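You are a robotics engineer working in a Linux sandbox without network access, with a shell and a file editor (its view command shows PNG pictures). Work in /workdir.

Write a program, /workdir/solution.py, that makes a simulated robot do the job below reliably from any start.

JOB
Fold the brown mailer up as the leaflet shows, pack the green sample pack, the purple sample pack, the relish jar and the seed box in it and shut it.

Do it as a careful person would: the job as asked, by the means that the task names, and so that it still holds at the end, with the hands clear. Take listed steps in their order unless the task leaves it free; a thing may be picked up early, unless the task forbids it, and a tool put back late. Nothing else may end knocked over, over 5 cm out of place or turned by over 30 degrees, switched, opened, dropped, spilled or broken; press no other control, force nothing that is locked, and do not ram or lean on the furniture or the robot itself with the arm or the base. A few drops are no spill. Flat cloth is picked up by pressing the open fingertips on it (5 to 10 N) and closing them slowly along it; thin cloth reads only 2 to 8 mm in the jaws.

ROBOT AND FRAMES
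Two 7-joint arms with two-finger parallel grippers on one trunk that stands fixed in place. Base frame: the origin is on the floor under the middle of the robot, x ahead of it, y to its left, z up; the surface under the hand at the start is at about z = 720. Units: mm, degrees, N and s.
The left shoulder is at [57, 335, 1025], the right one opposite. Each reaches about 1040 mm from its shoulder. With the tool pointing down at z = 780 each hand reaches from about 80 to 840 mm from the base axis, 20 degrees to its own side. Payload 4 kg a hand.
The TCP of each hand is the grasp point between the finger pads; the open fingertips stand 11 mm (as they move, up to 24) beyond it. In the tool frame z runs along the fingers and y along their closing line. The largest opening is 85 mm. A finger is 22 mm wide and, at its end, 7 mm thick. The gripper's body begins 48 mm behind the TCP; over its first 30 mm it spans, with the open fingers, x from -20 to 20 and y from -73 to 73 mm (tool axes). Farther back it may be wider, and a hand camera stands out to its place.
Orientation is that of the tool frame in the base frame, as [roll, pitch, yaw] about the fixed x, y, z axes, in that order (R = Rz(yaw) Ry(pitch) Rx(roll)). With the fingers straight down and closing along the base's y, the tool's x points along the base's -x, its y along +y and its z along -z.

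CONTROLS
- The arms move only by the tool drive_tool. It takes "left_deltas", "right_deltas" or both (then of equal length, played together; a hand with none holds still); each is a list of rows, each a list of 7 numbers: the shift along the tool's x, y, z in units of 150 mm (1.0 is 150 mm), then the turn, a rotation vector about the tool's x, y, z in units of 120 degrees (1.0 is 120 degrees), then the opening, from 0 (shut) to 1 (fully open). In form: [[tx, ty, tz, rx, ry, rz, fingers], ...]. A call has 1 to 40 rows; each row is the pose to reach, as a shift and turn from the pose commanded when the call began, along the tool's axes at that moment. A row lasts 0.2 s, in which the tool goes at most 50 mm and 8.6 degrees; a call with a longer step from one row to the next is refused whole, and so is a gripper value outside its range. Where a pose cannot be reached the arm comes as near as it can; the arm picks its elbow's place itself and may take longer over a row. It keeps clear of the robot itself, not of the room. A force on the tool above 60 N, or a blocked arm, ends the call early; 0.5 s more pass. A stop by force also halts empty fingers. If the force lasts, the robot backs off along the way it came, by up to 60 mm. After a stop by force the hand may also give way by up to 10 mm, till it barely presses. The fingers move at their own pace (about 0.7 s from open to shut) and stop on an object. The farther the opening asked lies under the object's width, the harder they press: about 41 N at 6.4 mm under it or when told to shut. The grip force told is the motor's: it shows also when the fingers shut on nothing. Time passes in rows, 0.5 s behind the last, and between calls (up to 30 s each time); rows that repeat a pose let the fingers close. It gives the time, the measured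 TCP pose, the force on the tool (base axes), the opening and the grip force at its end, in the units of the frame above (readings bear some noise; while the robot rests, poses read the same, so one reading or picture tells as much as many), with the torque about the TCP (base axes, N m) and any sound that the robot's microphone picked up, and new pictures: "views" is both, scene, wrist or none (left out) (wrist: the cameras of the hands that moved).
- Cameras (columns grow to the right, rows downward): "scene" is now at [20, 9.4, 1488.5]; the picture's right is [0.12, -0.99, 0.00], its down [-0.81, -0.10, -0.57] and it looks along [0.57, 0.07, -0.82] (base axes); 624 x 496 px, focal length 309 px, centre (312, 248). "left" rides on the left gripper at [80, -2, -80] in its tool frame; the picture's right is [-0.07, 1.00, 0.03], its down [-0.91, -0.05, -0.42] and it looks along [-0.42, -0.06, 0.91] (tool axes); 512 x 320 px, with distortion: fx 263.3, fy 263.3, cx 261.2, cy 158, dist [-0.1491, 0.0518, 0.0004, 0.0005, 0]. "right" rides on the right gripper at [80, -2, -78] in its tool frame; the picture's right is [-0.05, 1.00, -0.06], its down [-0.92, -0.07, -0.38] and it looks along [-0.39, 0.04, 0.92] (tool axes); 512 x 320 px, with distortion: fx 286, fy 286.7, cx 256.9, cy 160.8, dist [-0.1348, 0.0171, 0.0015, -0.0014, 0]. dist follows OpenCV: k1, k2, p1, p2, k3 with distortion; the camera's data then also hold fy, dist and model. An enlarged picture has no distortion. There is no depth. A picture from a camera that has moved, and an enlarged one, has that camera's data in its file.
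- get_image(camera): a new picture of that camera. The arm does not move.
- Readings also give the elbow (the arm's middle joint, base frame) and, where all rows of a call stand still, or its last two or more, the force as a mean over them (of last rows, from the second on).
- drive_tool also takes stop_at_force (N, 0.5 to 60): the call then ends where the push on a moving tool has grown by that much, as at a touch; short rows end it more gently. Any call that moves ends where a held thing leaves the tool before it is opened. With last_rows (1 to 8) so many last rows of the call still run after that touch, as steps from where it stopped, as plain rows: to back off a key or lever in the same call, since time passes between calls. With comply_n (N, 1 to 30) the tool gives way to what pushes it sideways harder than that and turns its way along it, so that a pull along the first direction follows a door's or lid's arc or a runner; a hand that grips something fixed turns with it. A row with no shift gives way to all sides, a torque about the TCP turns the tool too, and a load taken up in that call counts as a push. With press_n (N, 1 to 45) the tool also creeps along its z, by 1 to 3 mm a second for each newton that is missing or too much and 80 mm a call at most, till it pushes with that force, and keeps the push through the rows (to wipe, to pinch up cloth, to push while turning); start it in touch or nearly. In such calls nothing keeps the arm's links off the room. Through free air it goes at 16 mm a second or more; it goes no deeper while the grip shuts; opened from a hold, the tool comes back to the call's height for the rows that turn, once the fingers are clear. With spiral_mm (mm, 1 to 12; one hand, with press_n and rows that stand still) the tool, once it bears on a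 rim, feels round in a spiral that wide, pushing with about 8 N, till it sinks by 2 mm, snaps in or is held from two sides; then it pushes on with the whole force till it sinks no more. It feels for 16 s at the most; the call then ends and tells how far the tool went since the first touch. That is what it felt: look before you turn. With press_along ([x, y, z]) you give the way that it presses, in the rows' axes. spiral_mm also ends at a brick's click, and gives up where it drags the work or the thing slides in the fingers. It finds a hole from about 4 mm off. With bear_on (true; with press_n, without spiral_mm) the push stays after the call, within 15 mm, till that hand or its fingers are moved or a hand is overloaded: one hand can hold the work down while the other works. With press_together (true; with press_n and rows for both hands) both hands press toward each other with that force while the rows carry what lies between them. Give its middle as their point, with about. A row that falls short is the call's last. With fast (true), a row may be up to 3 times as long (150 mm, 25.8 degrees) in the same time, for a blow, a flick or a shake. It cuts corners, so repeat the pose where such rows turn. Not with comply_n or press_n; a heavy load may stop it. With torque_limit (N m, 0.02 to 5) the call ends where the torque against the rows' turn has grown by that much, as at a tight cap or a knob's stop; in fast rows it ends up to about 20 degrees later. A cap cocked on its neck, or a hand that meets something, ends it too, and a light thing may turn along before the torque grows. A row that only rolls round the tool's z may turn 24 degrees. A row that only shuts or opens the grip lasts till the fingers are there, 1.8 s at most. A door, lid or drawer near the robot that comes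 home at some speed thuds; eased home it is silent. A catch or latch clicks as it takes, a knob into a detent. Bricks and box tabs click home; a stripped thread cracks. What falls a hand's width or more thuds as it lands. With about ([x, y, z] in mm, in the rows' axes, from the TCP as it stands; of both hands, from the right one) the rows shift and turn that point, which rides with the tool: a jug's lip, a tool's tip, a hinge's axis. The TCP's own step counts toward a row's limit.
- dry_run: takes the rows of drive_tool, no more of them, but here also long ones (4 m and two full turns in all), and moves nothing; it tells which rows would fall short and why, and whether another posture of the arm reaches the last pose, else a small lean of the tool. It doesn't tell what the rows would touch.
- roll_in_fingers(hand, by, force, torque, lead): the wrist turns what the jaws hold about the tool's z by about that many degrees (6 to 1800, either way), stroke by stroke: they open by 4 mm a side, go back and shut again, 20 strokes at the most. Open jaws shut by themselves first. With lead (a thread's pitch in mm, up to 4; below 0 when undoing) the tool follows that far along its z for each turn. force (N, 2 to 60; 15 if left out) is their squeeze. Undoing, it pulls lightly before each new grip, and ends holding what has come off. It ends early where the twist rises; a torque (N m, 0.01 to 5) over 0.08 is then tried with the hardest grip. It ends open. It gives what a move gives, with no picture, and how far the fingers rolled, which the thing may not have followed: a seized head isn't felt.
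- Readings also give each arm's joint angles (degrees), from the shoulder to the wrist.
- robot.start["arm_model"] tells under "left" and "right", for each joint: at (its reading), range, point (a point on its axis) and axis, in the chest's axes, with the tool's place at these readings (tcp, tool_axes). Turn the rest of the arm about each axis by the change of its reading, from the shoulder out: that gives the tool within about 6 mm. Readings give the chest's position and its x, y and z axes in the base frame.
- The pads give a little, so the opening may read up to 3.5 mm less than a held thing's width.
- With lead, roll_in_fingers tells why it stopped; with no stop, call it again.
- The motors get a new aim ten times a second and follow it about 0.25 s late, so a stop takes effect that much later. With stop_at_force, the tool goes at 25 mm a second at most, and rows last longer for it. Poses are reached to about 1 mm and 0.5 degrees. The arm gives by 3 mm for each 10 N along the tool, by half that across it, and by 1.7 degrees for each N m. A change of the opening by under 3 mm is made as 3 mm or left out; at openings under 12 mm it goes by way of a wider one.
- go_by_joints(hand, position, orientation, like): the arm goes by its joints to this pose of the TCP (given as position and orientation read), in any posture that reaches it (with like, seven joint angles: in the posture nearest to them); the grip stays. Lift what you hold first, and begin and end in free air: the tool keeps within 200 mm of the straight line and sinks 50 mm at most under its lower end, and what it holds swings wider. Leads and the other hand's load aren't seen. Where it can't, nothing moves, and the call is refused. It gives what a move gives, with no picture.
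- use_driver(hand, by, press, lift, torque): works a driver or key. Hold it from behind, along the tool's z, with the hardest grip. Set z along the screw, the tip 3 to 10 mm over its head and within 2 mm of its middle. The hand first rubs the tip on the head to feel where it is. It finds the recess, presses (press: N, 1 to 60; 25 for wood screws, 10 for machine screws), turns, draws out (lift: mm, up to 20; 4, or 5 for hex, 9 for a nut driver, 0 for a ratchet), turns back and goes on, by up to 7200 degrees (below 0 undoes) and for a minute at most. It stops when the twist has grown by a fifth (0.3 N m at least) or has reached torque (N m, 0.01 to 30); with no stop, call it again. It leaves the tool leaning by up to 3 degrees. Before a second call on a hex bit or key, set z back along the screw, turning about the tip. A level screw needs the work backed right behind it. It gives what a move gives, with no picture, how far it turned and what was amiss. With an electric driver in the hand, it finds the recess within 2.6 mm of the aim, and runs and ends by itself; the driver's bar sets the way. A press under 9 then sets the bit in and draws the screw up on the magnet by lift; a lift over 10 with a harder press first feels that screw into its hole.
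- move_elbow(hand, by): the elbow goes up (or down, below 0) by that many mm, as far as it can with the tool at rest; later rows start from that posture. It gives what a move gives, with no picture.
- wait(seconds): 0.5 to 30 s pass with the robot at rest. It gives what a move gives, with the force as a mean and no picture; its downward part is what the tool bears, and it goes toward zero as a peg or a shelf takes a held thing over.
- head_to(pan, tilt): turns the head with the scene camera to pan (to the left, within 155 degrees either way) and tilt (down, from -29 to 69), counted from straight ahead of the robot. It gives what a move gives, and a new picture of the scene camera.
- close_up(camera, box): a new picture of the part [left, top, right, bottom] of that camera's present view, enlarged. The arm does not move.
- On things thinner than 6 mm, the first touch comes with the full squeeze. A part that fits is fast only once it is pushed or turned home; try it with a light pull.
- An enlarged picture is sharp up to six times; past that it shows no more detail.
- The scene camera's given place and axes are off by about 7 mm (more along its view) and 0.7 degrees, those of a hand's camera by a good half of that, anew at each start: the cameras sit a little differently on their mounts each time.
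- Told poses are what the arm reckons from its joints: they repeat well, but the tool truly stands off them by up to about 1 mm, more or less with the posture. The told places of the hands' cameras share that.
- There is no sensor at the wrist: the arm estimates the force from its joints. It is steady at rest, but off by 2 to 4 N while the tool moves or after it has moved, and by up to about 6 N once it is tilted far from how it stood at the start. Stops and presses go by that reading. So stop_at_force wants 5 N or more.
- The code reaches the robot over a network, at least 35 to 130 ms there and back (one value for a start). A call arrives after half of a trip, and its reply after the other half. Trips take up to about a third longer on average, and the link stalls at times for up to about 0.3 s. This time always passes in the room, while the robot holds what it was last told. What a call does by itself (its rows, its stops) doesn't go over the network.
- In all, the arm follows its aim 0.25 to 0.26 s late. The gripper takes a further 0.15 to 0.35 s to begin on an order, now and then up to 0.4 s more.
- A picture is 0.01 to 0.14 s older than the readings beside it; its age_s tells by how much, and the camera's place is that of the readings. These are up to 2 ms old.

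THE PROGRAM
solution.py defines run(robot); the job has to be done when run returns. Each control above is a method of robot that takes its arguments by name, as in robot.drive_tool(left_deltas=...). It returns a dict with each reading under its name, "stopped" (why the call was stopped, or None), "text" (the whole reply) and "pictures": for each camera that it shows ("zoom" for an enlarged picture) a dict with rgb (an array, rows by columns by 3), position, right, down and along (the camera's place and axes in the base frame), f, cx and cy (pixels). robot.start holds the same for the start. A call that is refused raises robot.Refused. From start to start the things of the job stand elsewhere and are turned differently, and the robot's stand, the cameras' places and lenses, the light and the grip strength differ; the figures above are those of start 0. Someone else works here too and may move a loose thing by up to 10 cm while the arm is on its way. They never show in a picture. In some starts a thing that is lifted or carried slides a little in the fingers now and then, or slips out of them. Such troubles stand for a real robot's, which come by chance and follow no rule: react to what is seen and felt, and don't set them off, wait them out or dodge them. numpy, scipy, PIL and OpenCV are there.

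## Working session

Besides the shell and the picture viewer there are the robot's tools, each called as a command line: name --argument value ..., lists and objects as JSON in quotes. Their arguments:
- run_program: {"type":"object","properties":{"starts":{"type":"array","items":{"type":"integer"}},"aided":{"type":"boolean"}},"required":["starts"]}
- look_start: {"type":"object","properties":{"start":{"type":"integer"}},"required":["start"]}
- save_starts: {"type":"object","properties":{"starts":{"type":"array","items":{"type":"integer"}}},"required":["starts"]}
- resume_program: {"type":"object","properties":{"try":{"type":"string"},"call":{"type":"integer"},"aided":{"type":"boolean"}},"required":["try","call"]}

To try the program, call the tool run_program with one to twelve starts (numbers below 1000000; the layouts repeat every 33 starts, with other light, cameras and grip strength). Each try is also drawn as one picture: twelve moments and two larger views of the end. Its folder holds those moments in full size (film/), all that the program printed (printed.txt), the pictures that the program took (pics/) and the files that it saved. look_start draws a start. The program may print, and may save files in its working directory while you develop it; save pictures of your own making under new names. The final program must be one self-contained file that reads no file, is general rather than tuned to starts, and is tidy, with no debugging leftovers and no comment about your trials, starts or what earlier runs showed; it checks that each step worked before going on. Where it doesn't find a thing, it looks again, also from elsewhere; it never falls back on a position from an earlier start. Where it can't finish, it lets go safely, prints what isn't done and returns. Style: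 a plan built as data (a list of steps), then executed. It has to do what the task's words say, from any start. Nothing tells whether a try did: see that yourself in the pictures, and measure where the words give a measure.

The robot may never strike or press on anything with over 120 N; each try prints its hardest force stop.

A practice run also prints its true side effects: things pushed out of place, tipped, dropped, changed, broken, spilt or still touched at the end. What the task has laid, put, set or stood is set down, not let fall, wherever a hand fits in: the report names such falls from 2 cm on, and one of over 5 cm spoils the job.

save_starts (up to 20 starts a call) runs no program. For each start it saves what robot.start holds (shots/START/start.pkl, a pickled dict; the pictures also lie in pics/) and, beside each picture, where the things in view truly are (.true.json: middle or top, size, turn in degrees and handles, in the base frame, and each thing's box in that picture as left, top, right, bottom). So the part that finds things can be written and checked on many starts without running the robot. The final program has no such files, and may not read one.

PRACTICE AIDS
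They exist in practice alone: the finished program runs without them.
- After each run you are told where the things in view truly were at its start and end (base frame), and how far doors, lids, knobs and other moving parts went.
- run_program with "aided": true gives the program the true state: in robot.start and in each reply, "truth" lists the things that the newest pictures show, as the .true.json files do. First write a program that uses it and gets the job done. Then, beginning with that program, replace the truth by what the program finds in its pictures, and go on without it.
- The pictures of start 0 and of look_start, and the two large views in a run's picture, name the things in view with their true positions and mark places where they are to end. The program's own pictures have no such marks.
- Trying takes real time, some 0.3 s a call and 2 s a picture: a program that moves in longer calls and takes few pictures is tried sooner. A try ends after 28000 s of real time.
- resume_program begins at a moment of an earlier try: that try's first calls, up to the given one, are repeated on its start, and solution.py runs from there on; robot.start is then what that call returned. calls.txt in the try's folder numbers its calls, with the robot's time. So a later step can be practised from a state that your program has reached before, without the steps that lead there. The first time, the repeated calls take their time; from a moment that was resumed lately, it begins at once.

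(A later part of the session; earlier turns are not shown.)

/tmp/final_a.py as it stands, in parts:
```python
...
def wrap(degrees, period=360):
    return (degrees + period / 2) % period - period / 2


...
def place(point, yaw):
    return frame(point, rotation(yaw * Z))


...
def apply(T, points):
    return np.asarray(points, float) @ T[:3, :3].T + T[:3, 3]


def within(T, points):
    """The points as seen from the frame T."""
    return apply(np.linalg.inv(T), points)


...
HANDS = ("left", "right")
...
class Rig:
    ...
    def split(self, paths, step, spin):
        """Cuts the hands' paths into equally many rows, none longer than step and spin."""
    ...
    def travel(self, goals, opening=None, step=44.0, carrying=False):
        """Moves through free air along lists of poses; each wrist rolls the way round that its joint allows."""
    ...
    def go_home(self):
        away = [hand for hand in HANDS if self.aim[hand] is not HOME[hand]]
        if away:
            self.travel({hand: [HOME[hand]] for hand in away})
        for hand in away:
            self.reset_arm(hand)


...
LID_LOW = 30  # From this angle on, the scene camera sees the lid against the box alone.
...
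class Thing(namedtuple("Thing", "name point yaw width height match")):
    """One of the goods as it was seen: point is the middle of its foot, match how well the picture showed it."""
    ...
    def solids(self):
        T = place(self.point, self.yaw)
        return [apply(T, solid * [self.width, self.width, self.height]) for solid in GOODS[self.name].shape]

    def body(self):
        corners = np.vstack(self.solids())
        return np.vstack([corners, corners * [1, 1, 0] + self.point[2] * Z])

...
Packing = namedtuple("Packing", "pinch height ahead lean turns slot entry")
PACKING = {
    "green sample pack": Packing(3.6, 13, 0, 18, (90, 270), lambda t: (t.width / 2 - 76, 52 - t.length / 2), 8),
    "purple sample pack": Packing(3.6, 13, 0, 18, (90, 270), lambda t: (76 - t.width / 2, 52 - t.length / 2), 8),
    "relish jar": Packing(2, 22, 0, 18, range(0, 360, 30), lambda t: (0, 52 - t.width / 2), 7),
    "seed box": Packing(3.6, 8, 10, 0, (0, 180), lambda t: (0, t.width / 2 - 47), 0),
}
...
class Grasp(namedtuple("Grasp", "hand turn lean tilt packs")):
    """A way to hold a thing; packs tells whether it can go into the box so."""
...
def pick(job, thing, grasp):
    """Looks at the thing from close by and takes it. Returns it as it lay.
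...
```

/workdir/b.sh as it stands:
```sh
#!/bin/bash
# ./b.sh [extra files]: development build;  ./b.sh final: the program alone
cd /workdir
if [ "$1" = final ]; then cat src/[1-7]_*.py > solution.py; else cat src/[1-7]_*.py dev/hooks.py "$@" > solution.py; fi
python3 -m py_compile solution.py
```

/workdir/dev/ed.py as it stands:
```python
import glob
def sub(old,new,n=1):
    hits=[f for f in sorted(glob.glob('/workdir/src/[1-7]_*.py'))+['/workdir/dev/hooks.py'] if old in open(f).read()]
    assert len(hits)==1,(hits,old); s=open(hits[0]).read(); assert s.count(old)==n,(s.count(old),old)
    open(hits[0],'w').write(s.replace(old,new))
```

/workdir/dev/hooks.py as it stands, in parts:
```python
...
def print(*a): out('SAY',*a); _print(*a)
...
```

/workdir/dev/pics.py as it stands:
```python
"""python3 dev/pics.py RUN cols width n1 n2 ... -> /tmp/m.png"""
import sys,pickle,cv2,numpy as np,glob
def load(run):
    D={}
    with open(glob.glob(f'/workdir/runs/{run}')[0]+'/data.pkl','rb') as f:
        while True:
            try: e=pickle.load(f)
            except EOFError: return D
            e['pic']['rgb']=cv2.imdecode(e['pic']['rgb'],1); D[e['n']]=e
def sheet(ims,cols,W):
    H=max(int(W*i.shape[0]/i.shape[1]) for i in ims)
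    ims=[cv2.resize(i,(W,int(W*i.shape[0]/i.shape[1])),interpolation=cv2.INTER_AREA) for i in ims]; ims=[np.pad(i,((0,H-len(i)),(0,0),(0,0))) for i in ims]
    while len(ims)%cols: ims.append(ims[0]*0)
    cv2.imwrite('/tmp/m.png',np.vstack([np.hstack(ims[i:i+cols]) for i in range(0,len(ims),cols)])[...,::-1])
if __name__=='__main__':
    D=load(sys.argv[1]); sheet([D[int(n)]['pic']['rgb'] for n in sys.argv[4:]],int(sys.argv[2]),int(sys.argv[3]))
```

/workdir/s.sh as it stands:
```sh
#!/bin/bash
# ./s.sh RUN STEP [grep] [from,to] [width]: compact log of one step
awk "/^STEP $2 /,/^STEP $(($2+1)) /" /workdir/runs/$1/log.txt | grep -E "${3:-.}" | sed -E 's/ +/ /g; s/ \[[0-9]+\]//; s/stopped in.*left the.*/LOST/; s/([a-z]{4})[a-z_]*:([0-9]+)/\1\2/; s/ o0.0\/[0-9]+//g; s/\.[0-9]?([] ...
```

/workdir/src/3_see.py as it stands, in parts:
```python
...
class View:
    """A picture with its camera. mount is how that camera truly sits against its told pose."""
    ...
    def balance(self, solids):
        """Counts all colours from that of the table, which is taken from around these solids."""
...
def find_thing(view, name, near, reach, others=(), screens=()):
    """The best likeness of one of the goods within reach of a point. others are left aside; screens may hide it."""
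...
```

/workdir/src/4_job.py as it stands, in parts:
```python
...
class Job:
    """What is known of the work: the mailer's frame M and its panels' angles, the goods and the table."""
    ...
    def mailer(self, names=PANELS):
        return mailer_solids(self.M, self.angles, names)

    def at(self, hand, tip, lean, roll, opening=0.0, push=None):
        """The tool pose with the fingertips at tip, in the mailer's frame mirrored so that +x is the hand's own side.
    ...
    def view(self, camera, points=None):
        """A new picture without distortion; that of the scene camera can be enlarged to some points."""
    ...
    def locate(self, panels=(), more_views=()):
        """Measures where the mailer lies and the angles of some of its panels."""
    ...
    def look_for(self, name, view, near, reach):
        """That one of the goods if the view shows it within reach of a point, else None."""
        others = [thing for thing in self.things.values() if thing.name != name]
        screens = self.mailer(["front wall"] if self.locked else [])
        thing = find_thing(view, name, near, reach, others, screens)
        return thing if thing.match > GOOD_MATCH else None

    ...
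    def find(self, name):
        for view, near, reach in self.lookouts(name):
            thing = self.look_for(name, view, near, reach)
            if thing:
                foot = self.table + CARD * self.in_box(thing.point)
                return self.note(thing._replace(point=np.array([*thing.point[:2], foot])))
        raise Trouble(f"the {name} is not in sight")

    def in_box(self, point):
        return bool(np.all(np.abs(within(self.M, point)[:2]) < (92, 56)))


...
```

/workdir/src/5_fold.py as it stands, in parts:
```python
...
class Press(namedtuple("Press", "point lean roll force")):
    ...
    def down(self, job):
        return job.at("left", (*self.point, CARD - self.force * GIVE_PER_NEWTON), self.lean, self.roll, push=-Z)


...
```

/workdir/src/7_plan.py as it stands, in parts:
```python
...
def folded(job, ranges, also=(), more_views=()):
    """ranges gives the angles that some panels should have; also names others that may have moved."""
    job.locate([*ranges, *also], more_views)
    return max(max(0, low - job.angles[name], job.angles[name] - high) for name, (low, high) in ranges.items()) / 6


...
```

View /tmp/m.png

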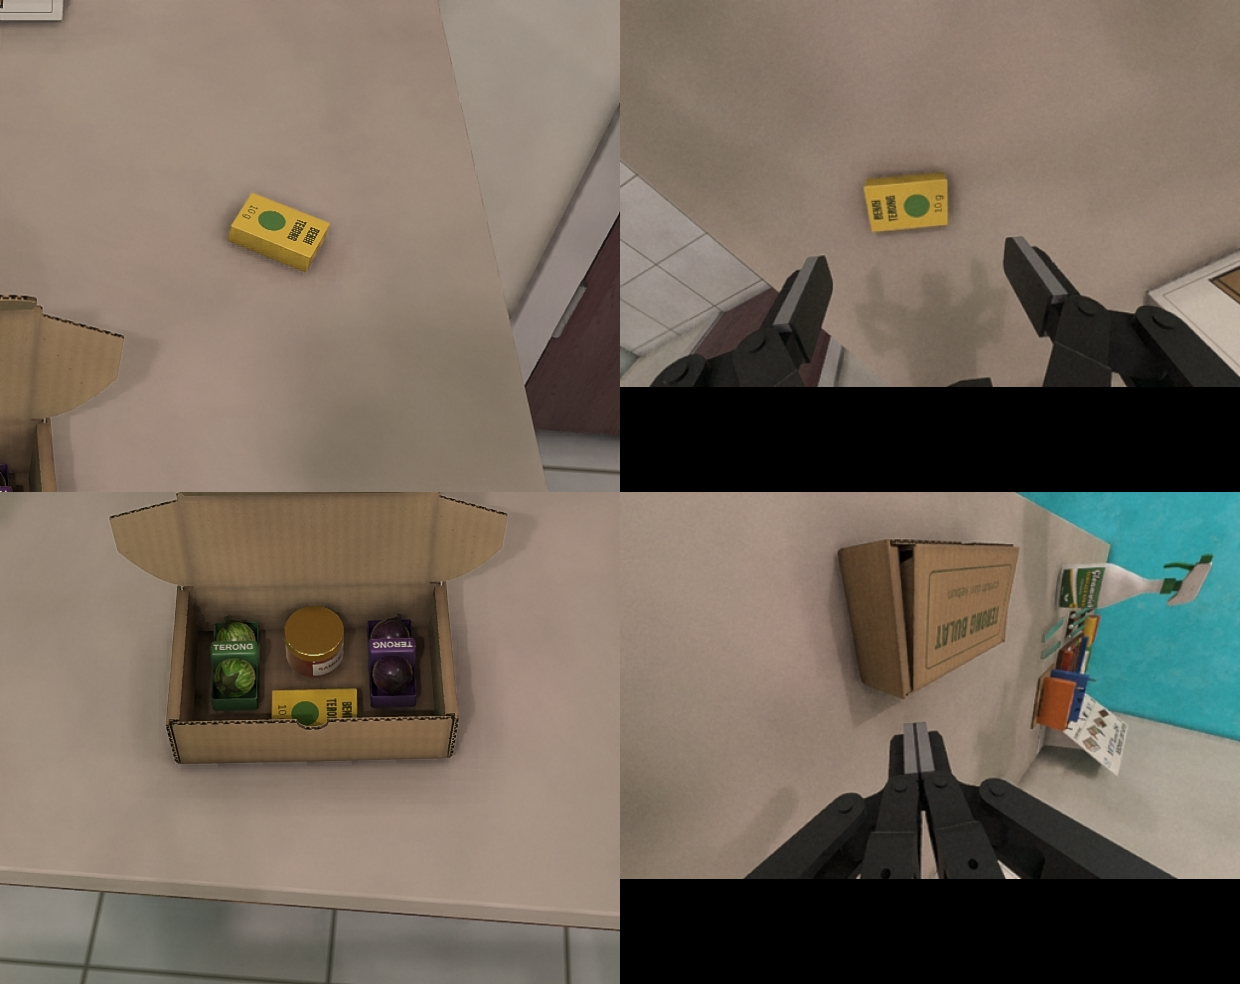

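```bash
cd /workdir && for r in runs/049_* runs/052_* runs/053_* runs/054_*; do b=$(basename $r); echo -n "$b "; for s in 18 19 20 21; do ./s.sh $b $s 'SEE' 1,999 200 | tail -1 | sed -E 's/ SEE (....) . \[[^]]*\] y[-0-9]+ w[0-9]+/\1/' | tr '\n' '|'; done; echo; done; cat dev/ev3.py; sed -n 1,80p dev/hooks.py
```

```text
049_start1 gree m0.60 err[ 0 -0] y-0 w-1.4|purp m0.80 err[ 1 -0] y0 w1.3|reli m0.76 err[0 0 ] y0 w-0.9|seed m0.67 err[ 0 -0] y0 w1.2|
049_start10 gree m0.73 err[1 0] y-1 w-1.3|purp m0.76 err[-0 -0] y0 w1.4|reli m0.78 err[-0 0] y-0 w1.1|seed m0.65 err[1 0] y0 w1.9|
049_start11 gree m0.77 err[1 0] y-0 w0.0|purp m0.80 err[0 0] y0 w0.8|reli m0.84 err[-1 0] y-0 w0.9|seed m0.64 err[0 0] y-0 w1.2|
049_start12 gree m0.80 err[-0 0] y0 w-0.0|purp m0.82 err[-0 1 ] y-0 w0.9|reli m0.88 err[-1 1] y-0 w-0.2|seed m0.74 err[ 1 -1 ] y-0 w-0.8|
049_start13 gree m0.76 err[1 0] y-1 w-1.0|purp m0.81 err[0 0] y0 w0.8|reli m0.88 err[0 1] y-0 w0.5|seed m0.62 err[1 1] y1 w-0.1|
049_start14 gree m0.76 err[-0 -0] y0 w-0.7|purp m0.79 err[-0 0] y0 w1.0|reli m0.82 err[-1 -0] y0 w0.2|seed m0.61 err[-0 0] y0 w1.8|
049_start15 gree m0.72 err[ 0 -1] y-0 w-1.3|purp m0.80 err[ 0 -0] y-0 w0.5|reli m0.75 err[-1 -0] y0 w0.9|seed m0.58 err[1 1] y-0 w-1.9|
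049_start16 gree m0.69 err[ 1 -0] y-0 w-0.4|purp m0.81 err[2 0] y0 w1.1|reli m0.84 err[-1 0] y0 w0.2|seed m0.63 err[ 1 -0] y1 w1.9|
049_start19 gree m0.75 err[ 0 -1] y0 w-1.1|purp m0.81 err[-0 -0] y1 w0.2|reli m0.88 err[-1 -1] y-0 w0.5|seed m0.59 err[-0 -1] y-0 w0.0|
049_start21 gree m0.76 err[2 0] y0 w-1.3|purp m0.77 err[2 1] y1 w0.7|reli m0.86 err[-1 1] y-0 w0.2|seed m0.64 err[ 4 -1] y1 w-2.6|
049_start22 gree m0.74 err[ 1 -0] y0 w-0.4|purp m0.85 err[0 0] y-0 w1.2|reli m0.86 err[ 1 -0] y-0 w0.7|seed m0.66 err[ 1 -0] y0 w1.3|
049_start5 gree m0.69 err[ 0 -0] y0 w-0.7|purp m0.75 err[-1 0] y0 w2.6|reli m0.79 err[0 0] y-0 w0.4|seed m0.60 err[-0 -0] y-1 w0.6|
052_start0 gree m0.82 err[-0 0] y0 w-0.7|purp m0.76 err[-0 0] y-0 w1.3|reli m0.88 err[-1 0] y-0 w0.6|seed m0.64 err[-0 0] y1 w2.2|
052_start14 gree m0.77 err[-0 0] y-0 w-0.4|purp m0.78 err[-0 0] y0 w0.9|reli m0.81 err[-1 0] y-0 w0.2|seed m0.62 err[-0 0] y0 w1.8|
052_start18 gree m0.65 err[0 0] y0 w-1.8|purp m0.80 err[0 2 ] y0 w0.1|reli m0.76 err[0 1] y-0 w0.1|seed m0.65 err[1 1] y0 w1.8|
052_start2 gree m0.71 err[-0 -0] y0 w-1.1|purp m0.80 err[ 0 -0] y-1 w0.6|reli m0.86 err[-0 -0] y-0 w2.2|seed m0.57 err[-0 -1 ] y1 w1.2|
052_start20 gree m0.70 err[-0 -1] y0 w-1.2|purp m0.80 err[ 0 -0] y-0 w0.6|reli m0.88 err[ 0 -0] y-0 w0.8|seed m0.65 err[ 0 -1] y-0 w1.1|
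052_start25 gree m0.67 err[1 0] y0 w-0.8|purp m0.76 err[1 1 ] y1 w0.9|reli m0.89 err[0 1] y0 w0.4|seed m0.62 err[1 0] y0 w0.6|
052_start28 gree m0.71 err[ 0 -0 ] y0 w-1.4|purp m0.82 err[-0 0] y-0 w-0.0|reli m0.89 err[-0 -0] y0 w2.5|seed m0.64 err[ 1 -0] y1 w1.1|
052_start29 gree m0.74 err[ 0 -1] y-0 w-0.4|purp m0.79 err[-0 -1 ] y1 w0.6|reli m0.90 err[-1 -0] y0 w-1.5|seed m0.60 err[2 0] y0 w-2.1|
052_start30 gree m0.86 err[ 1 -0] y0 w-0.7|purp m0.85 err[1 0] y-0 w0.5|reli m0.79 err[-1 0] y0 w1.3|seed m0.64 err[ 2 -0] y1 w1.3|
052_start31 gree m0.65 err[0 1] y-0 w-1.7|purp m0.65 err[3 1] y0 w2.4|reli m0.87 err[1 1] y0 w-0.2|seed m0.61 err[0 0] y-1 w0.2|
052_start32 gree m0.74 err[1 0] y0 w-1.0|purp m0.82 err[0 1] y0 w1.0|reli m0.86 err[-1 1] y0 w1.3|seed m0.52 err[ 4 -3] y-0 w-5.8|
052_start7 gree m0.77 err[ 0 -0] y-0 w-0.5|purp m0.75 err[0 0] y-0 w1.1|reli m0.81 err[-1 0] y-0 w0.1|seed m0.61 err[-0 -0] y0 w1.0|
053_start32 gree m0.72 err[1 1] y0 w-1.0|purp m0.79 err[1 1] y0 w0.7|reli m0.86 err[-0 1] y0 w0.8|seed m0.64 err[0 1] y1 w0.5|
054_start7 gree m0.77 err[ 0 -0] y0 w-0.3|purp m0.77 err[0 0] y1 w1.2|reli m0.82 err[-1 0] y-0 w-0.2|seed m0.62 err[-0 0] y0 w0.5|
"""re-runs find_thing on all logged pictures of goods:  python3 dev/ev3.py RUNGLOB [min error to list]"""
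import sys; sys.path.insert(0,'/workdir/dev')
from pics import *; from off import *
for run in sorted(glob.glob('/workdir/runs/'+sys.argv[1])):
    run=run.split('/')[-1]; D=load(run); done=set(); o=[]
    for n,e in D.items():
        if e['by'] not in ('lookouts','pick') or not e['things']: continue
        th={k:S.Thing(*t) for k,t in e['things'].items()}; name=[k for k in th if k in e['step']]
        if not name: continue
        name=name[0]; t=th[name]; key=(e['step'],e['by'],e['cam'],*np.round(t.point/10))
        if key in done or (e['by']=='lookouts' and e['cam']!='scene'): continue
        done.add(key); job=S.Job.__new__(S.Job); job.M,job.angles,job.things,job.locked=e['M'],e['angles'],th,e['locked']
        v=S.View(e['pic'],e['cam'],e['mounts'][e['cam']]).balance(job.mailer()+t.solids()); S.GOOD_MATCH=0
        f=job.look_for(name,v,t.point,(130,130) if e['by']=='lookouts' else (30,30))
        T=[x for x in e['truth'] or [] if name.endswith(x['name'])]
        if not f: o.append(f"{n}:{name[:4]} none"); continue
        s=f"{n}:{name[:4]}{e['cam'][0].upper()}{'*'*job.in_box(f.point)} {f.match:.2f}"
        if T:
            x=min(T,key=lambda x:np.linalg.norm(x['centre'][:2]-f.point[:2])); d=S.within(S.place(x['centre'],x['yaw']),f.point)
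            s+=f" {d[0]:.0f},{d[1]:.0f} y{S.wrap(f.yaw-x['yaw'],180)*(name!='relish jar'):.0f} w{f.width-x['size'][0]:.1f}"
        if f.match<(0.55 if job.in_box(f.point) else 0.66) or (T and (np.abs(d[:2]).max()>3.5+2*(name=='relish jar') or abs(f.width-x['size'][0])>1.9+1.5*(name=='relish jar'))): o.append(s)
    if o: print(run,' | '.join(o).replace('-0,','0,').replace('-0 ','0 '))


# ---- development hooks
import pickle, sys, time as _time, traceback
np.set_printoptions(precision=1, suppress=True, linewidth=200)
def out(*a):
    with open('log.txt', 'a') as f: _print(*a, file=f)
AB={'left':'L','right':'R','back':'b','front':'f','wall':'W','ear':'E','outer':'o','inner':'i','top':'t','lid':'lid','wing':'Wg','tuck':'tuck','flap':'','base':'B'}
def ab(n): return ''.join(AB[w] for w in n.split())
_seen={}; _J=[]; _truth={}; _n=[0,0]
def changes(truth):
    s=[]
    for t in truth or []:
        if t['name']=='brown mailer': k,v='M',f"{t['centre'][0]:.0f},{t['centre'][1]:.0f},{t['centre'][2]:.0f}y{t['yaw']:.0f}t{t['tilt']}"; _truth['M']=t
        elif 'moves' in t and t['name'].startswith('brown'): k,v=ab(t['name'][13:]),f"{t['now']+0.01:.0f}".replace('-0','0'); _truth[k]=t['now']
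        else: continue
        if _seen.get(k,'0')!=v: s.append(f'{k}={v}')
        _seen[k]=v
    for t in truth or []:
        if t['name'] in ('sample pack','relish jar','seed box'):
            v=f"{t['name'][:3]}{[int(c) for c in t['centre']]}y{t['yaw']:.0f}t{t['tilt']}".replace(' ','')
            if v not in _seen: s.append(v); _seen[v]=1
    return ' '.join(s)
_call=Rig.call
def call(self,control,**k):
    try: r=_call(self,control,**k); _n[1]+=1
    except Trouble as t: out('REFUSED',k.get('hand'),t); raise
    try: _log(self,control,k,r)
    except Exception: out('HOOK',traceback.format_exc()[-200:])
    return r
def _log(self,control,k,r):
    f=sys._getframe(2)
    while f.f_code.co_name in ('drive','travel','wait','set_jaws','view','view_around','reset_arm','<listcomp>','<dictcomp>'): f=f.f_back
    s=f"  #{_n[1]} [{self.reading['time']:.0f}] {f.f_code.co_name}:{f.f_lineno} "; job=_J[0]
    for h in HANDS:
        if h+'_deltas' in k and f.f_code.co_name!='go_home':
            s+=f"{h[0]}{within(job.M,self.tip(h))} F{np.round(self.reading[h+'_ft_force']@job.M[:3,:3]).astype(int)} o{self.opening(h)}/{self.squeeze(h):.0f} "
    s=re.sub(r'(?<=\S) +',' ',s).replace('[ ','[')
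    if control=='close_up':
        _n[0]+=1; p=dict(r['pictures']['zoom']); p['rgb']=cv2.imencode('.png',p['rgb'])[1]
        with open('data.pkl','ab') as fh: pickle.dump(dict(n=_n[0],call=_n[1],cam=k['camera'],pic=p,by=f.f_code.co_name,step=_seen.get('step'),truth=r.get('truth'),tr=dict(_truth),M=job.M,angles=dict(job.angles),mounts=job.mounts,locked=set(job.locked),things={n:tuple(t) for n,t in job.things.items()}),fh)
        s+=f"pic{_n[0]} "
    ex=[l[:160] for l in r['text'].split('\n') if l.startswith('heard') or 'out of reach' in l]+([r['stopped'][:90]] if r['stopped'] else [])
    c=changes(r.get('truth'))
    if f.f_code.co_name=='go_home' and control=='drive_tool': s+=' '.join(f"{h[0]}J{[int(a) for a in r[h+'_joint angles']]}".replace(' ','') for h in HANDS if h+'_deltas' in k)+' '
    if control!='go_by_joints' or c or ex: out(s+c,*ex)
Rig.call=call
_locate=Job.locate
def locate(self,panels=(),more_views=()):
    _locate(self,panels,more_views); m=_truth.get('M')
    e=np.r_[self.M[:2,3]-m['centre'][:2],wrap(yaw_of(self.M)-m['yaw'])] if m else np.r_[self.M[:2,3],yaw_of(self.M)]
    out(' LOC',e,f"edge{_seen['edge']:.2f}",*[f"{ab(n)}={self.angles[n]:.0f}"+(f"({_truth[ab(n)]:.0f})" if ab(n) in _truth else '') for n in panels])
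Job.locate=locate
_fm=fit_mailer
def fit_mailer(*a):
    r=_fm(*a); _seen['edge']=r[2]; return r
_ft=find_thing
def find_thing(view,name,*a):
    t=_ft(view,name,*a); T=[x for x in _J[0].rig.reading.get('truth') or [] if name.endswith(x['name'])]
    s=f" SEE {name[:4]} {view.camera[0]} {t.point[:2]} y{t.yaw:.0f} w{t.width:.1f} m{t.match:.2f}"
    if T:
        x=min(T,key=lambda x:math.dist(x['centre'][:2],t.point[:2])); s+=f" err{t.point[:2]-x['centre'][:2]} y{wrap(t.yaw-x['yaw'],180)*bool(GOODS[name].length):.0f} w{t.width-x['size'][0]:.1f}"
    if sys._getframe(1).f_code.co_name!='find_goods' or s not in _seen: out(s)
    _seen[s]=1
    return t
_pick=pick
def pick(job,thing,grasp):
    out(' PICK',thing.name[:4],*grasp); return _pick(job,thing,grasp)
_print=print
def print(*a): out('SAY',*a); _print(*a)
_carry=carry_out
def carry_out(job,step):
    if not _J: _J.append(job)
    _seen['step']=step.what
    out(f"STEP {PLAN.index(step)} #{_n[1]} [{job.rig.reading['time']:.0f}] {step.what}")
    with open('states.pkl','ab') as fh: pickle.dump((PLAN.index(step),_n[1],dict(M=job.M,angles=job.angles,mounts=job.mounts,locked=job.locked,work_spot=job.work_spot,near_spot=job.near_spot),{n:tuple(t) for n,t in job.things.items()},job.map and dict(room=job.map.room.clip(0,120).astype('u1'),clutter=job.map.clutter.astype('i2')),step.what),fh)
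    try: return _carry(job,step)
    except Exception: out('CRASH',traceback.format_exc()); raise
```

```bash
cd /workdir && python3 - <<'E'
import sys; sys.path.insert(0,'dev')
from ed import sub
sub('(t.width / 2 - 76, 52','(t.width / 2 - 73, 52')
sub('(76 - t.width / 2, 52','(73 - t.width / 2, 52')
sub('Packing(3.6, 8, 10, 0, (0, 180), lambda t: (0, t.width / 2 - 47), 0)','Packing(3.6, 8, 12, 0, (0, 180), lambda t: (0, t.width / 2 - 44), 0)')
sub('''class Grasp(namedtuple("Grasp", "hand turn lean tilt packs")):
    """A way to hold a thing; packs tells whether it can go into the box so."""''','''class Grasp(namedtuple("Grasp", "hand turn lean tilt ahead")):
    """A way to hold a thing; ahead is how far the fingers sit off its middle, toward the hand's camera."""''')
sub('''        packing, heading = PACKING[thing.name], thing.yaw + self.turn
        tip = apply(place(thing.point, heading), (packing.ahead * self.packs, 0, packing.height))
''','''        heading = thing.yaw + self.turn
        tip = apply(place(thing.point, heading), (self.ahead, 0, PACKING[thing.name].height))
''')
sub('''    return [Grasp(hand, turn, PACKING[name].lean, 0, True) for hand in HANDS for turn in PACKING[name].turns]''','''    packing = PACKING[name]
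    return [Grasp(hand, turn, packing.lean, 0, packing.ahead) for hand in HANDS for turn in packing.turns]''')
sub('Grasp(*way, False)','Grasp(*way, 0)')
sub('''    held = pick(job, thing, grasp)
    x, y = PACKING[name].slot(held)
''','''    if job.in_box(thing.point):
        grasp = grasp._replace(ahead=grasp.ahead / 2)  # This keeps the fingers off the front wall.
    held = pick(job, thing, grasp)
    x, y = PACKING[name].slot(held)
''')
sub('''def find_thing(view, name, near, reach, others=(), screens=()):
    """The best likeness of one of the goods within reach of a point. others are left aside; screens may hide it."""''','''def find_thing(view, name, near, reach, others=(), screens=(), width=None):
    """The best likeness of one of the goods within reach of a point.

    The things in others are left aside, and the solids in screens may hide it. A width that is given is kept.
    """''')
sub('[*point[:2], yaw, kind.width, kind.height], [6, 6, 12, 3, 2.5])','[*point[:2], yaw, width or kind.width, kind.height], [6, 6, 12, 0.05 if width else 3, 2.5])')
sub('''        thing = find_thing(view, name, near, reach, others, screens)
''','''        width = self.things[name].width if self.locked and self.in_box(near) else None
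        thing = find_thing(view, name, near, reach, others, screens, width)
''')
sub('''    """A thing that has slipped into the box should be taken once more and set in its place."""
    job.locate()
    thing = job.find(name)
    off = np.abs(within(job.M, thing.point)[:2] - PACKING[name].slot(thing))
    return int(off[0] > 14 or off[1] > thing.length / 3) if job.in_box(thing.point) else math.inf
''','''    """A thing in the box is set right if it lies far from its place or where the tuck flap will come down."""
    job.locate()
    thing = job.find(name)
    if not job.in_box(thing.point):
        return math.inf
    off = np.abs(within(job.M, thing.point)[:2] - PACKING[name].slot(thing))
    front = within(job.M, thing.body())[:, 1].min()
    return int(off[0] > 14 or off[1] > thing.length / 3 or front < TUCK_LANE)
''')
sub('''SIDE_PANELS = ("outer wall", "wall top", "inner wall")
''','''SIDE_PANELS = ("outer wall", "wall top", "inner wall")
TUCK_LANE = -49.5
''')
sub('''    amiss = folded(job, {"lid": (LID_LOW, 95)}) and math.inf
    if not amiss:
        job.rig.travel({"right": [job.at("right", (150, 40, 120), (45, 0), 180)]}, 0)
        from_the_side.append(job.view("right"))
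        job.rig.go_home()
        amiss = folded(job, {"lid": (86, 95)}, more_views=from_the_side)
    if amiss:
        job.locate(["tuck flap", "lid"], from_the_side)
    return amiss
''','''    if not folded(job, {"lid": (LID_LOW, 95)}):
        job.rig.travel({"right": [job.at("right", (150, 40, 120), (45, 0), 180)]}, 0)
        from_the_side.append(job.view("right"))
        job.rig.go_home()
        if not folded(job, {"lid": (86, 95)}, more_views=from_the_side):
            return 0
    job.locate(["tuck flap", "lid"], from_the_side)
    return math.inf
''')
E
sed -i -E 's/^# -{100} /# ------------------------------------------------------------------------------------------ /' src/*.py
sed -i 's/if not folded(job, {"lid": (LID_LOW, 95)}):/if folded(job, {"lid": (LID_LOW, 95)}) == 0:/; s/if not folded(job, {"lid": (86, 95)}, more_views=from_the_side):/if folded(job, {"lid": (86, 95)}, more_views=from_the_side) == 0:/' src/7_plan.py
./b.sh final; cat > dev/ev4.py <<'E'
"""in-box sightings: error of the front edge"""
import sys; sys.path.insert(0,'/workdir/dev')
from pics import *; from off import *
for run in sorted(sum((glob.glob('/workdir/runs/'+a) for a in sys.argv[1:]),[])):
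    run=run.split('/')[-1]; D=load(run); o={}
    for n,e in D.items():
        if e['by']!='lookouts' or e['cam']!='scene' or not e['step'].startswith('pack'): continue
        th={k:S.Thing(*t) for k,t in e['things'].items()}; name=[k for k in th if k in e['step']][0]; t=th[name]
        job=S.Job.__new__(S.Job); job.M,job.angles,job.things,job.locked=e['M'],e['angles'],th,e['locked']
        if not job.in_box(t.point): continue
        v=S.View(e['pic'],e['cam'],e['mounts'][e['cam']]).balance(job.mailer()+t.solids())
        f=job.look_for(name,v,t.point,(130,130)); T=[x for x in e['truth'] or [] if name.endswith(x['name'])]
        if not f or not T: o[name]='none'; continue
        x=min(T,key=lambda x:np.linalg.norm(x['centre'][:2]-f.point[:2])); d=(f.point-x['centre'])@job.M[:3,:3]
        o[name]=f"{name[:4]} {d[0]:.1f},{d[1]:.1f}"+(f" y{S.wrap(f.yaw-x['yaw'],180):.1f} h{f.height:.1f}/{x['size'][2]} w{f.width:.1f}/{x['size'][0]} front {S.within(job.M,f.body())[:,1].min():.1f}" if name=='seed box' else '')
    print(run,' | '.join(o.values()))
E
python3 dev/ev4.py '049*' '052*'
```

```text
049_start1 gree -0.2,1.3 | purp -0.2,0.3 | reli -0.2,-1.1 | seed 0.4,1.2 y0.2 h18.1/17.0 w39.1/40.0 front -44.8
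049_start10 gree -0.5,3.2 | purp -0.2,2.2 | reli -0.3,-1.7 | seed -1.8,2.6 y0.5 h18.3/19.0 w38.7/39.0 front -44.3
049_start11 gree -0.1,1.0 | purp -0.8,-0.1 | reli -1.4,-2.4 | seed 1.4,1.9 y-0.3 h18.0/18.0 w39.1/40.0 front -44.3
049_start12 gree -0.4,-0.4 | purp -1.5,-1.3 | reli -1.8,-2.8
049_start13 gree -0.2,1.4 | purp -0.8,-0.5 | reli -1.4,-0.8 | seed -2.0,1.4 y0.7 h18.4/18.0 w40.2/41.0 front -46.7
049_start14 gree 0.3,-0.4 | purp -0.6,-0.8 | reli -0.0,-2.6 | seed -2.6,1.2 y0.1 h18.1/17.0 w36.7/38.0 front -46.7
049_start15 gree 0.9,1.2 | purp 0.6,-0.5 | reli 0.2,-2.1 | seed -1.0,1.2 y-0.7 h17.9/17.0 w40.4/41.0 front -46.0
049_start16 gree 0.8,1.5 | purp -0.5,1.2 | reli -0.4,-3.3 | seed -1.8,2.9 y0.7 h18.3/19.0 w41.3/42.0 front -44.7
049_start19 gree 1.0,1.7 | purp 1.0,-0.6 | reli 2.7,-3.2 | seed 1.3,0.2 y-0.3 h19.2/17.0 w37.2/38.0 front -46.5
049_start21 gree -0.6,4.5 | purp -1.6,3.2 | reli -1.9,-2.4 | seed 2.4,3.3 y0.6 h18.0/19.0 w41.2/42.0 front -44.9
049_start22 gree 0.3,1.3 | purp -0.7,-0.1 | reli -0.3,0.3 | seed 1.9,2.0 y0.1 h18.1/18.0 w40.3/41.0 front -46.2
049_start5 gree 0.5,0.9 | purp -1.4,0.1 | reli -0.6,-0.7 | seed 0.3,0.6 y-0.5 h18.3/17.0 w36.7/38.0 front -46.4
052_start0 gree -1.0,0.1 | purp -1.1,-0.5 | reli -0.8,-2.6 | seed -0.1,0.3 y0.7 h18.2/17.0 w39.0/39.0 front -46.5
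052_start14 gree -0.6,-0.4 | purp -1.0,-0.9 | reli -0.4,-2.7 | seed 2.0,0.7 y0.4 h18.1/17.0 w36.7/38.0 front -46.2
052_start18 gree -0.9,1.3 | purp -2.2,0.1 | reli -1.8,-0.5 | seed 0.8,2.7 y0.2 h18.3/19.0 w38.9/40.0 front -44.8
052_start2 gree 0.4,-0.2 | purp -0.1,-1.1 | reli 0.4,-2.1 | seed 0.8,0.3 y0.8 h18.5/17.0 w36.1/37.0 front -47.6
052_start20 gree 1.1,-0.0 | purp 0.3,-0.5 | reli 0.3,-0.1 | seed -0.6,1.4 y-0.3 h18.1/18.0 w38.6/40.0 front -46.5
052_start25 gree -0.2,1.2 | purp -1.2,0.6 | reli -1.7,-0.5 | seed 1.7,2.7 y0.1 h18.4/19.0 w39.3/41.0 front -44.1
052_start28 gree 0.0,1.0 | purp -0.5,-0.9 | reli -0.1,-0.2 | seed 1.6,2.1 y0.9 h18.2/19.0 w38.4/39.0 front -43.8
052_start29 gree 1.1,0.1 | purp 0.7,-1.5 | reli 0.0,-2.5 | seed -0.2,2.1 y-0.1 h17.7/19.0 w39.2/40.0 front -45.6
052_start30 gree 0.2,1.3 | purp -0.8,0.3 | reli -0.9,-2.1 | seed 1.2,2.8 y1.0 h18.3/18.0 w37.6/38.0 front -44.5
052_start31 gree -1.3,0.8 | purp -3.9,0.9 | reli -2.0,0.5 | seed -1.1,0.7 y-0.6 h18.5/17.0 w39.9/41.0 front -45.8
052_start32 gree -0.9,1.3 | purp -2.2,-0.3 | reli -2.1,-2.3 | seed 0.0,-5.0 y-0.6 h17.4/18.0 w40.8/42.0 front -51.9
052_start7 gree 0.4,0.3 | purp -0.9,-1.1 | reli -0.7,-2.6 | seed 1.0,0.6 y0.1 h18.6/17.0 w37.9/39.0 front -46.7
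```

```bash
cd /workdir && sed -i 's/^TUCK_LANE = -49.5/TUCK_LANE = -48/' src/7_plan.py && cat > /tmp/fw.py <<'E'

_sd=set_down
def set_down(job,goal,shift=0.0):
    if goal.name=='seed box' and job.retries==0: goal=goal._replace(point=goal.point-10*job.M[:3,1])
    return _sd(job,goal,shift)
PACKING['seed box']=PACKING['seed box']
_pg=packing_grasps
def packing_grasps(name):
    g=_pg(name)
    return [x._replace(ahead=2) for x in g] if name=='seed box' and _J[0].retries==0 else g
E
python3 dev/res.py 052_start32 18 98 /tmp/fw.py
```

```text
resume 052_start32 call 264
```

resume_program --try "052_start32" --call 264 --aided true

```text
start 32: the program ran to its end; ended at 854 s after 152 calls; force stops 0; side effects: none; picture: runs/056_start32/film.png
truly, at the start (base frame, mm): brown mailer middle [576.0, 36.0, 719.0], turned -114.0 degrees; sample pack middle [786.0, 191.0, 735.0], turned -151.0 degrees; brown mailer inside top [580.0, 34.0, 720.0], turned -114.0 degrees; sample pack middle [657.0, 339.0, 735.0], turned -171.0 degrees; relish jar middle [845.0, -177.0, 734.0], turned -132.0 degrees; seed box middle [751.0, -444.0, 726.0], turned 109.0 degrees; brown mailer left front ear middle [548.0, 179.0, 719.0], turned to -0.0 degrees (shut 90.0, open 0.0); brown mailer front wall middle [498.0, 70.0, 719.0], turned to 0.0 degrees (shut 90.0, open 0.0); brown mailer left outer wall middle [628.0, 152.0, 719.0], turned to -0.0 degrees (shut 90.0, open 0.0); brown mailer right inner wall middle [499.0, -140.0, 719.0], turned to 0.0 degrees (shut 90.0, open 0.0); brown mailer left wall top middle [641.0, 182.0, 719.0], turned to 0.0 degrees (shut 90.0, open 0.0); brown mailer right wall top middle [512.0, -111.0, 719.0], turned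 to 0.0 degrees (shut 90.0, open 0.0); brown mailer left inner wall middle [654.0, 211.0, 719.0], turned to 0.0 degrees (shut 90.0, open 0.0); brown mailer right outer wall middle [525.0, -81.0, 719.0], turned to -0.0 degrees (shut 90.0, open 0.0); brown mailer right back ear middle [605.0, -108.0, 719.0], turned to 0.0 degrees (shut 90.0, open 0.0); brown mailer right front ear middle [451.0, -40.0, 719.0], turned to -0.0 degrees (shut 90.0, open 0.0)
truly, at the end (base frame, mm): sample pack middle [505.0, -3.0, 738.0], turned -90.0 degrees; sample pack middle [505.0, -114.0, 738.0], turned 90.0 degrees; brown mailer right wall top middle [487.0, -155.0, 777.0], turned to 92.8 degrees (shut 90.0, open 0.0); brown mailer right outer wall middle [487.0, -158.0, 748.0], turned to 89.5 degrees (shut 90.0, open 0.0); brown mailer right lid wing middle [487.0, -144.0, 753.0], turned to 97.9 degrees (shut 90.0, open 0.0); brown mailer right inner wall middle [487.0, -151.0, 748.0], turned to 86.4 degrees (shut 90.0, open 0.0); brown mailer lid middle [487.0, -60.0, 774.0], turned to 91.2 degrees (shut 90.0, open 0.0); brown mailer front wall middle [430.0, -60.0, 747.0], turned to 89.2 degrees (shut 90.0, open 0.0); brown mailer tuck flap middle [433.0, -60.0, 746.0], turned to 88.4 degrees (shut 90.0, open 0.0); brown mailer left wall top middle [486.0, 35.0, 777.0], turned to 92.7 degrees (shut 90.0, open 0.0); keeper bar middle [535.0, 530.0, 722.0], turned -18.0 degrees
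truly, parts that move: brown mailer left front ear turns from 90 (shut) to 0 (open) degrees: -0 at the start, -0 to 89.5 on the way, 89.5 at the end; brown mailer front wall turns from 90 (shut) to 0 (open) degrees: 0 at the start, 0 to 90.4 on the way, 89.2 at the end; brown mailer left outer wall turns from 90 (shut) to 0 (open) degrees: -0 at the start, -0 to 89.5 on the way, 89.5 at the end; brown mailer right inner wall turns from 90 (shut) to 0 (open) degrees: 0 at the start, 0 to 86.4 on the way, 86.4 at the end; brown mailer left wall top turns from 90 (shut) to 0 (open) degrees: 0 at the start, 0 to 92.8 on the way, 92.7 at the end; brown mailer right wall top turns from 90 (shut) to 0 (open) degrees: 0 at the start, 0 to 92.9 on the way, 92.8 at the end; brown mailer left inner wall turns from 90 (shut) to 0 (open) degrees: 0 at the start, 0 to 86.6 on the way, 86.6 at the end; brown mailer right outer wall turns from 90 (shut) to 0 (open) degrees: -0 at the start, -0 to 89.5 on the way, 89.5 at the end
Trying to pack the relish jar: stopped in row 35 (right hand): the held thing left the tool; the commanded pose is now the measured one
```

```bash
cd /workdir && for s in 18 19 20; do ./s.sh 056_start32 $s 'set_down|SAY' | tail -3; done;  ./s.sh 056_start32 21 'set_down|clos|pick|SAY|SEE|PICK'; ./s.sh 056_start32 24 'LOC|SAY'
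```

```text
 #278 set_down1435 l[-54 16 25] F[1 1 1] o34.6/7 sam[504,-4,738]y-90t0
 #279 set_down1437 l[-54 15 26] F[1 1 2] o40.0/0 M=488,-60,719y-90t0
 #280 set_down1438 l[-55 -30 168] F[1 0 2] o40.0/0 
 #296 set_down1435 l[56 16 25 ] F[1 1 0] o34.6/7 sam[504,-114,738]y90t0
 #297 set_down1437 l[55 16 25] F[1 0 1] o39.0/0 
 #298 set_down1438 l[55 -30 168] F[1 1 3] o39.0/0 
 #327 set_down1423 r[-0 30 28] F[-1 -2 9] o45.1/16 LbE=90 rel[520,-57,738]y-135t4
 #328 set_down1437 r[0 29 29] F[-2 -1 3] o50.9/0 rel[520,-58,737]y-135t0
 #329 set_down1438 r[-0 -17 168] F[-1 1 1] o50.9/0 
 SEE seed s [ 751 -442] y109 w40 m0.82 err[0 1] y0 w-1.2
 PICK seed right 0 0 0 2
 #335 pick1368 r[383 261 90] F[0 -1 1] o85.1/0 
 #336 pick1369 pic20 
 SEE seed r [ 751 -443] y109 w42 m0.81 err[0 0] y0 w0.1
 #337 pick1375 r[384 260 54] F[-1 2 1] o82.6/0 
 #338 pick1376 r[384 260 13] F[2 1 3] o82.6/0 
 #339 clos1354 r[384 260 8 ] F[2 1 3] o64.0/7 
 #340 set_down1419 r[-0 -35 89] F[0 0 -1] o64.0/7 see[454,-58,807]y-180t0
 #341 set_down1423 r[-0 -34 11] F[-1 0 2] o64.0/7 see[455,-58,729]y-180t0
 #342 set_down1437 r[-0 -35 12] F[0 1 0] o69.4/0 
 #343 set_down1438 r[-0 -35 162] F[0 2 0] o69.4/0 
 SEE seed s [455 -56] y1 w41 m0.59 err[0 1] y1 w-0.5
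 SEE seed s [455 -56] y1 w41 m0.61 err[0 1] y1 w-0.5
 PICK seed left 180 0 0 6.0
 #349 pick1368 l[-1 -39 92] F[-1 0 1] o85.1/0 LoW=90
 #350 pick1369 pic24 
 SEE seed l [457 -57] y1 w41 m0.66 err[2 0] y1 w-0.5
 #351 pick1375 l[0 -37 52] F[0 0 1] o71.0/0 
 #352 pick1376 l[-0 -37 12] F[-1 -2 0] o71.0/0 
 #353 clos1354 l[-0 -37 11] F[-1 -2 0] o64.0/7 see[455,-58,729]y-179t0
 #354 set_down1419 l[0 -37 18] F[-1 0 1] o64.0/7 see[455,-59,737]y-179t0
 #355 set_down1423 l[-0 -28 11] F[-1 -1 1] o64.0/7 sam[506,-3,738]y-89t0 sam[506,-114,738]y89t0 see[464,-58,729]y-180t0
 #356 set_down1437 l[-0 -28 11] F[-1 0 0] o69.4/0 see[464,-58,729]y180t0
 #357 set_down1438 l[-0 -29 162] F[-1 -1 0] o69.4/0 
 SEE seed s [464 -57 ] y1 w41 m0.63 err[0 1 ] y1 w-0.5
 LOC [-0 1 0] edge0.98 lid=90(91)
 LOC [-0 1 0 ] edge0.99 lid=90(91)
```

```bash
cd /workdir && ./b.sh final && awk 'length>120' solution.py | wc -l; cp solution.py /tmp/final_b.py; mkdir -p keep; cp solution.py keep/final_b.py; grep -c "development" solution.py
```

```text
0
0
```

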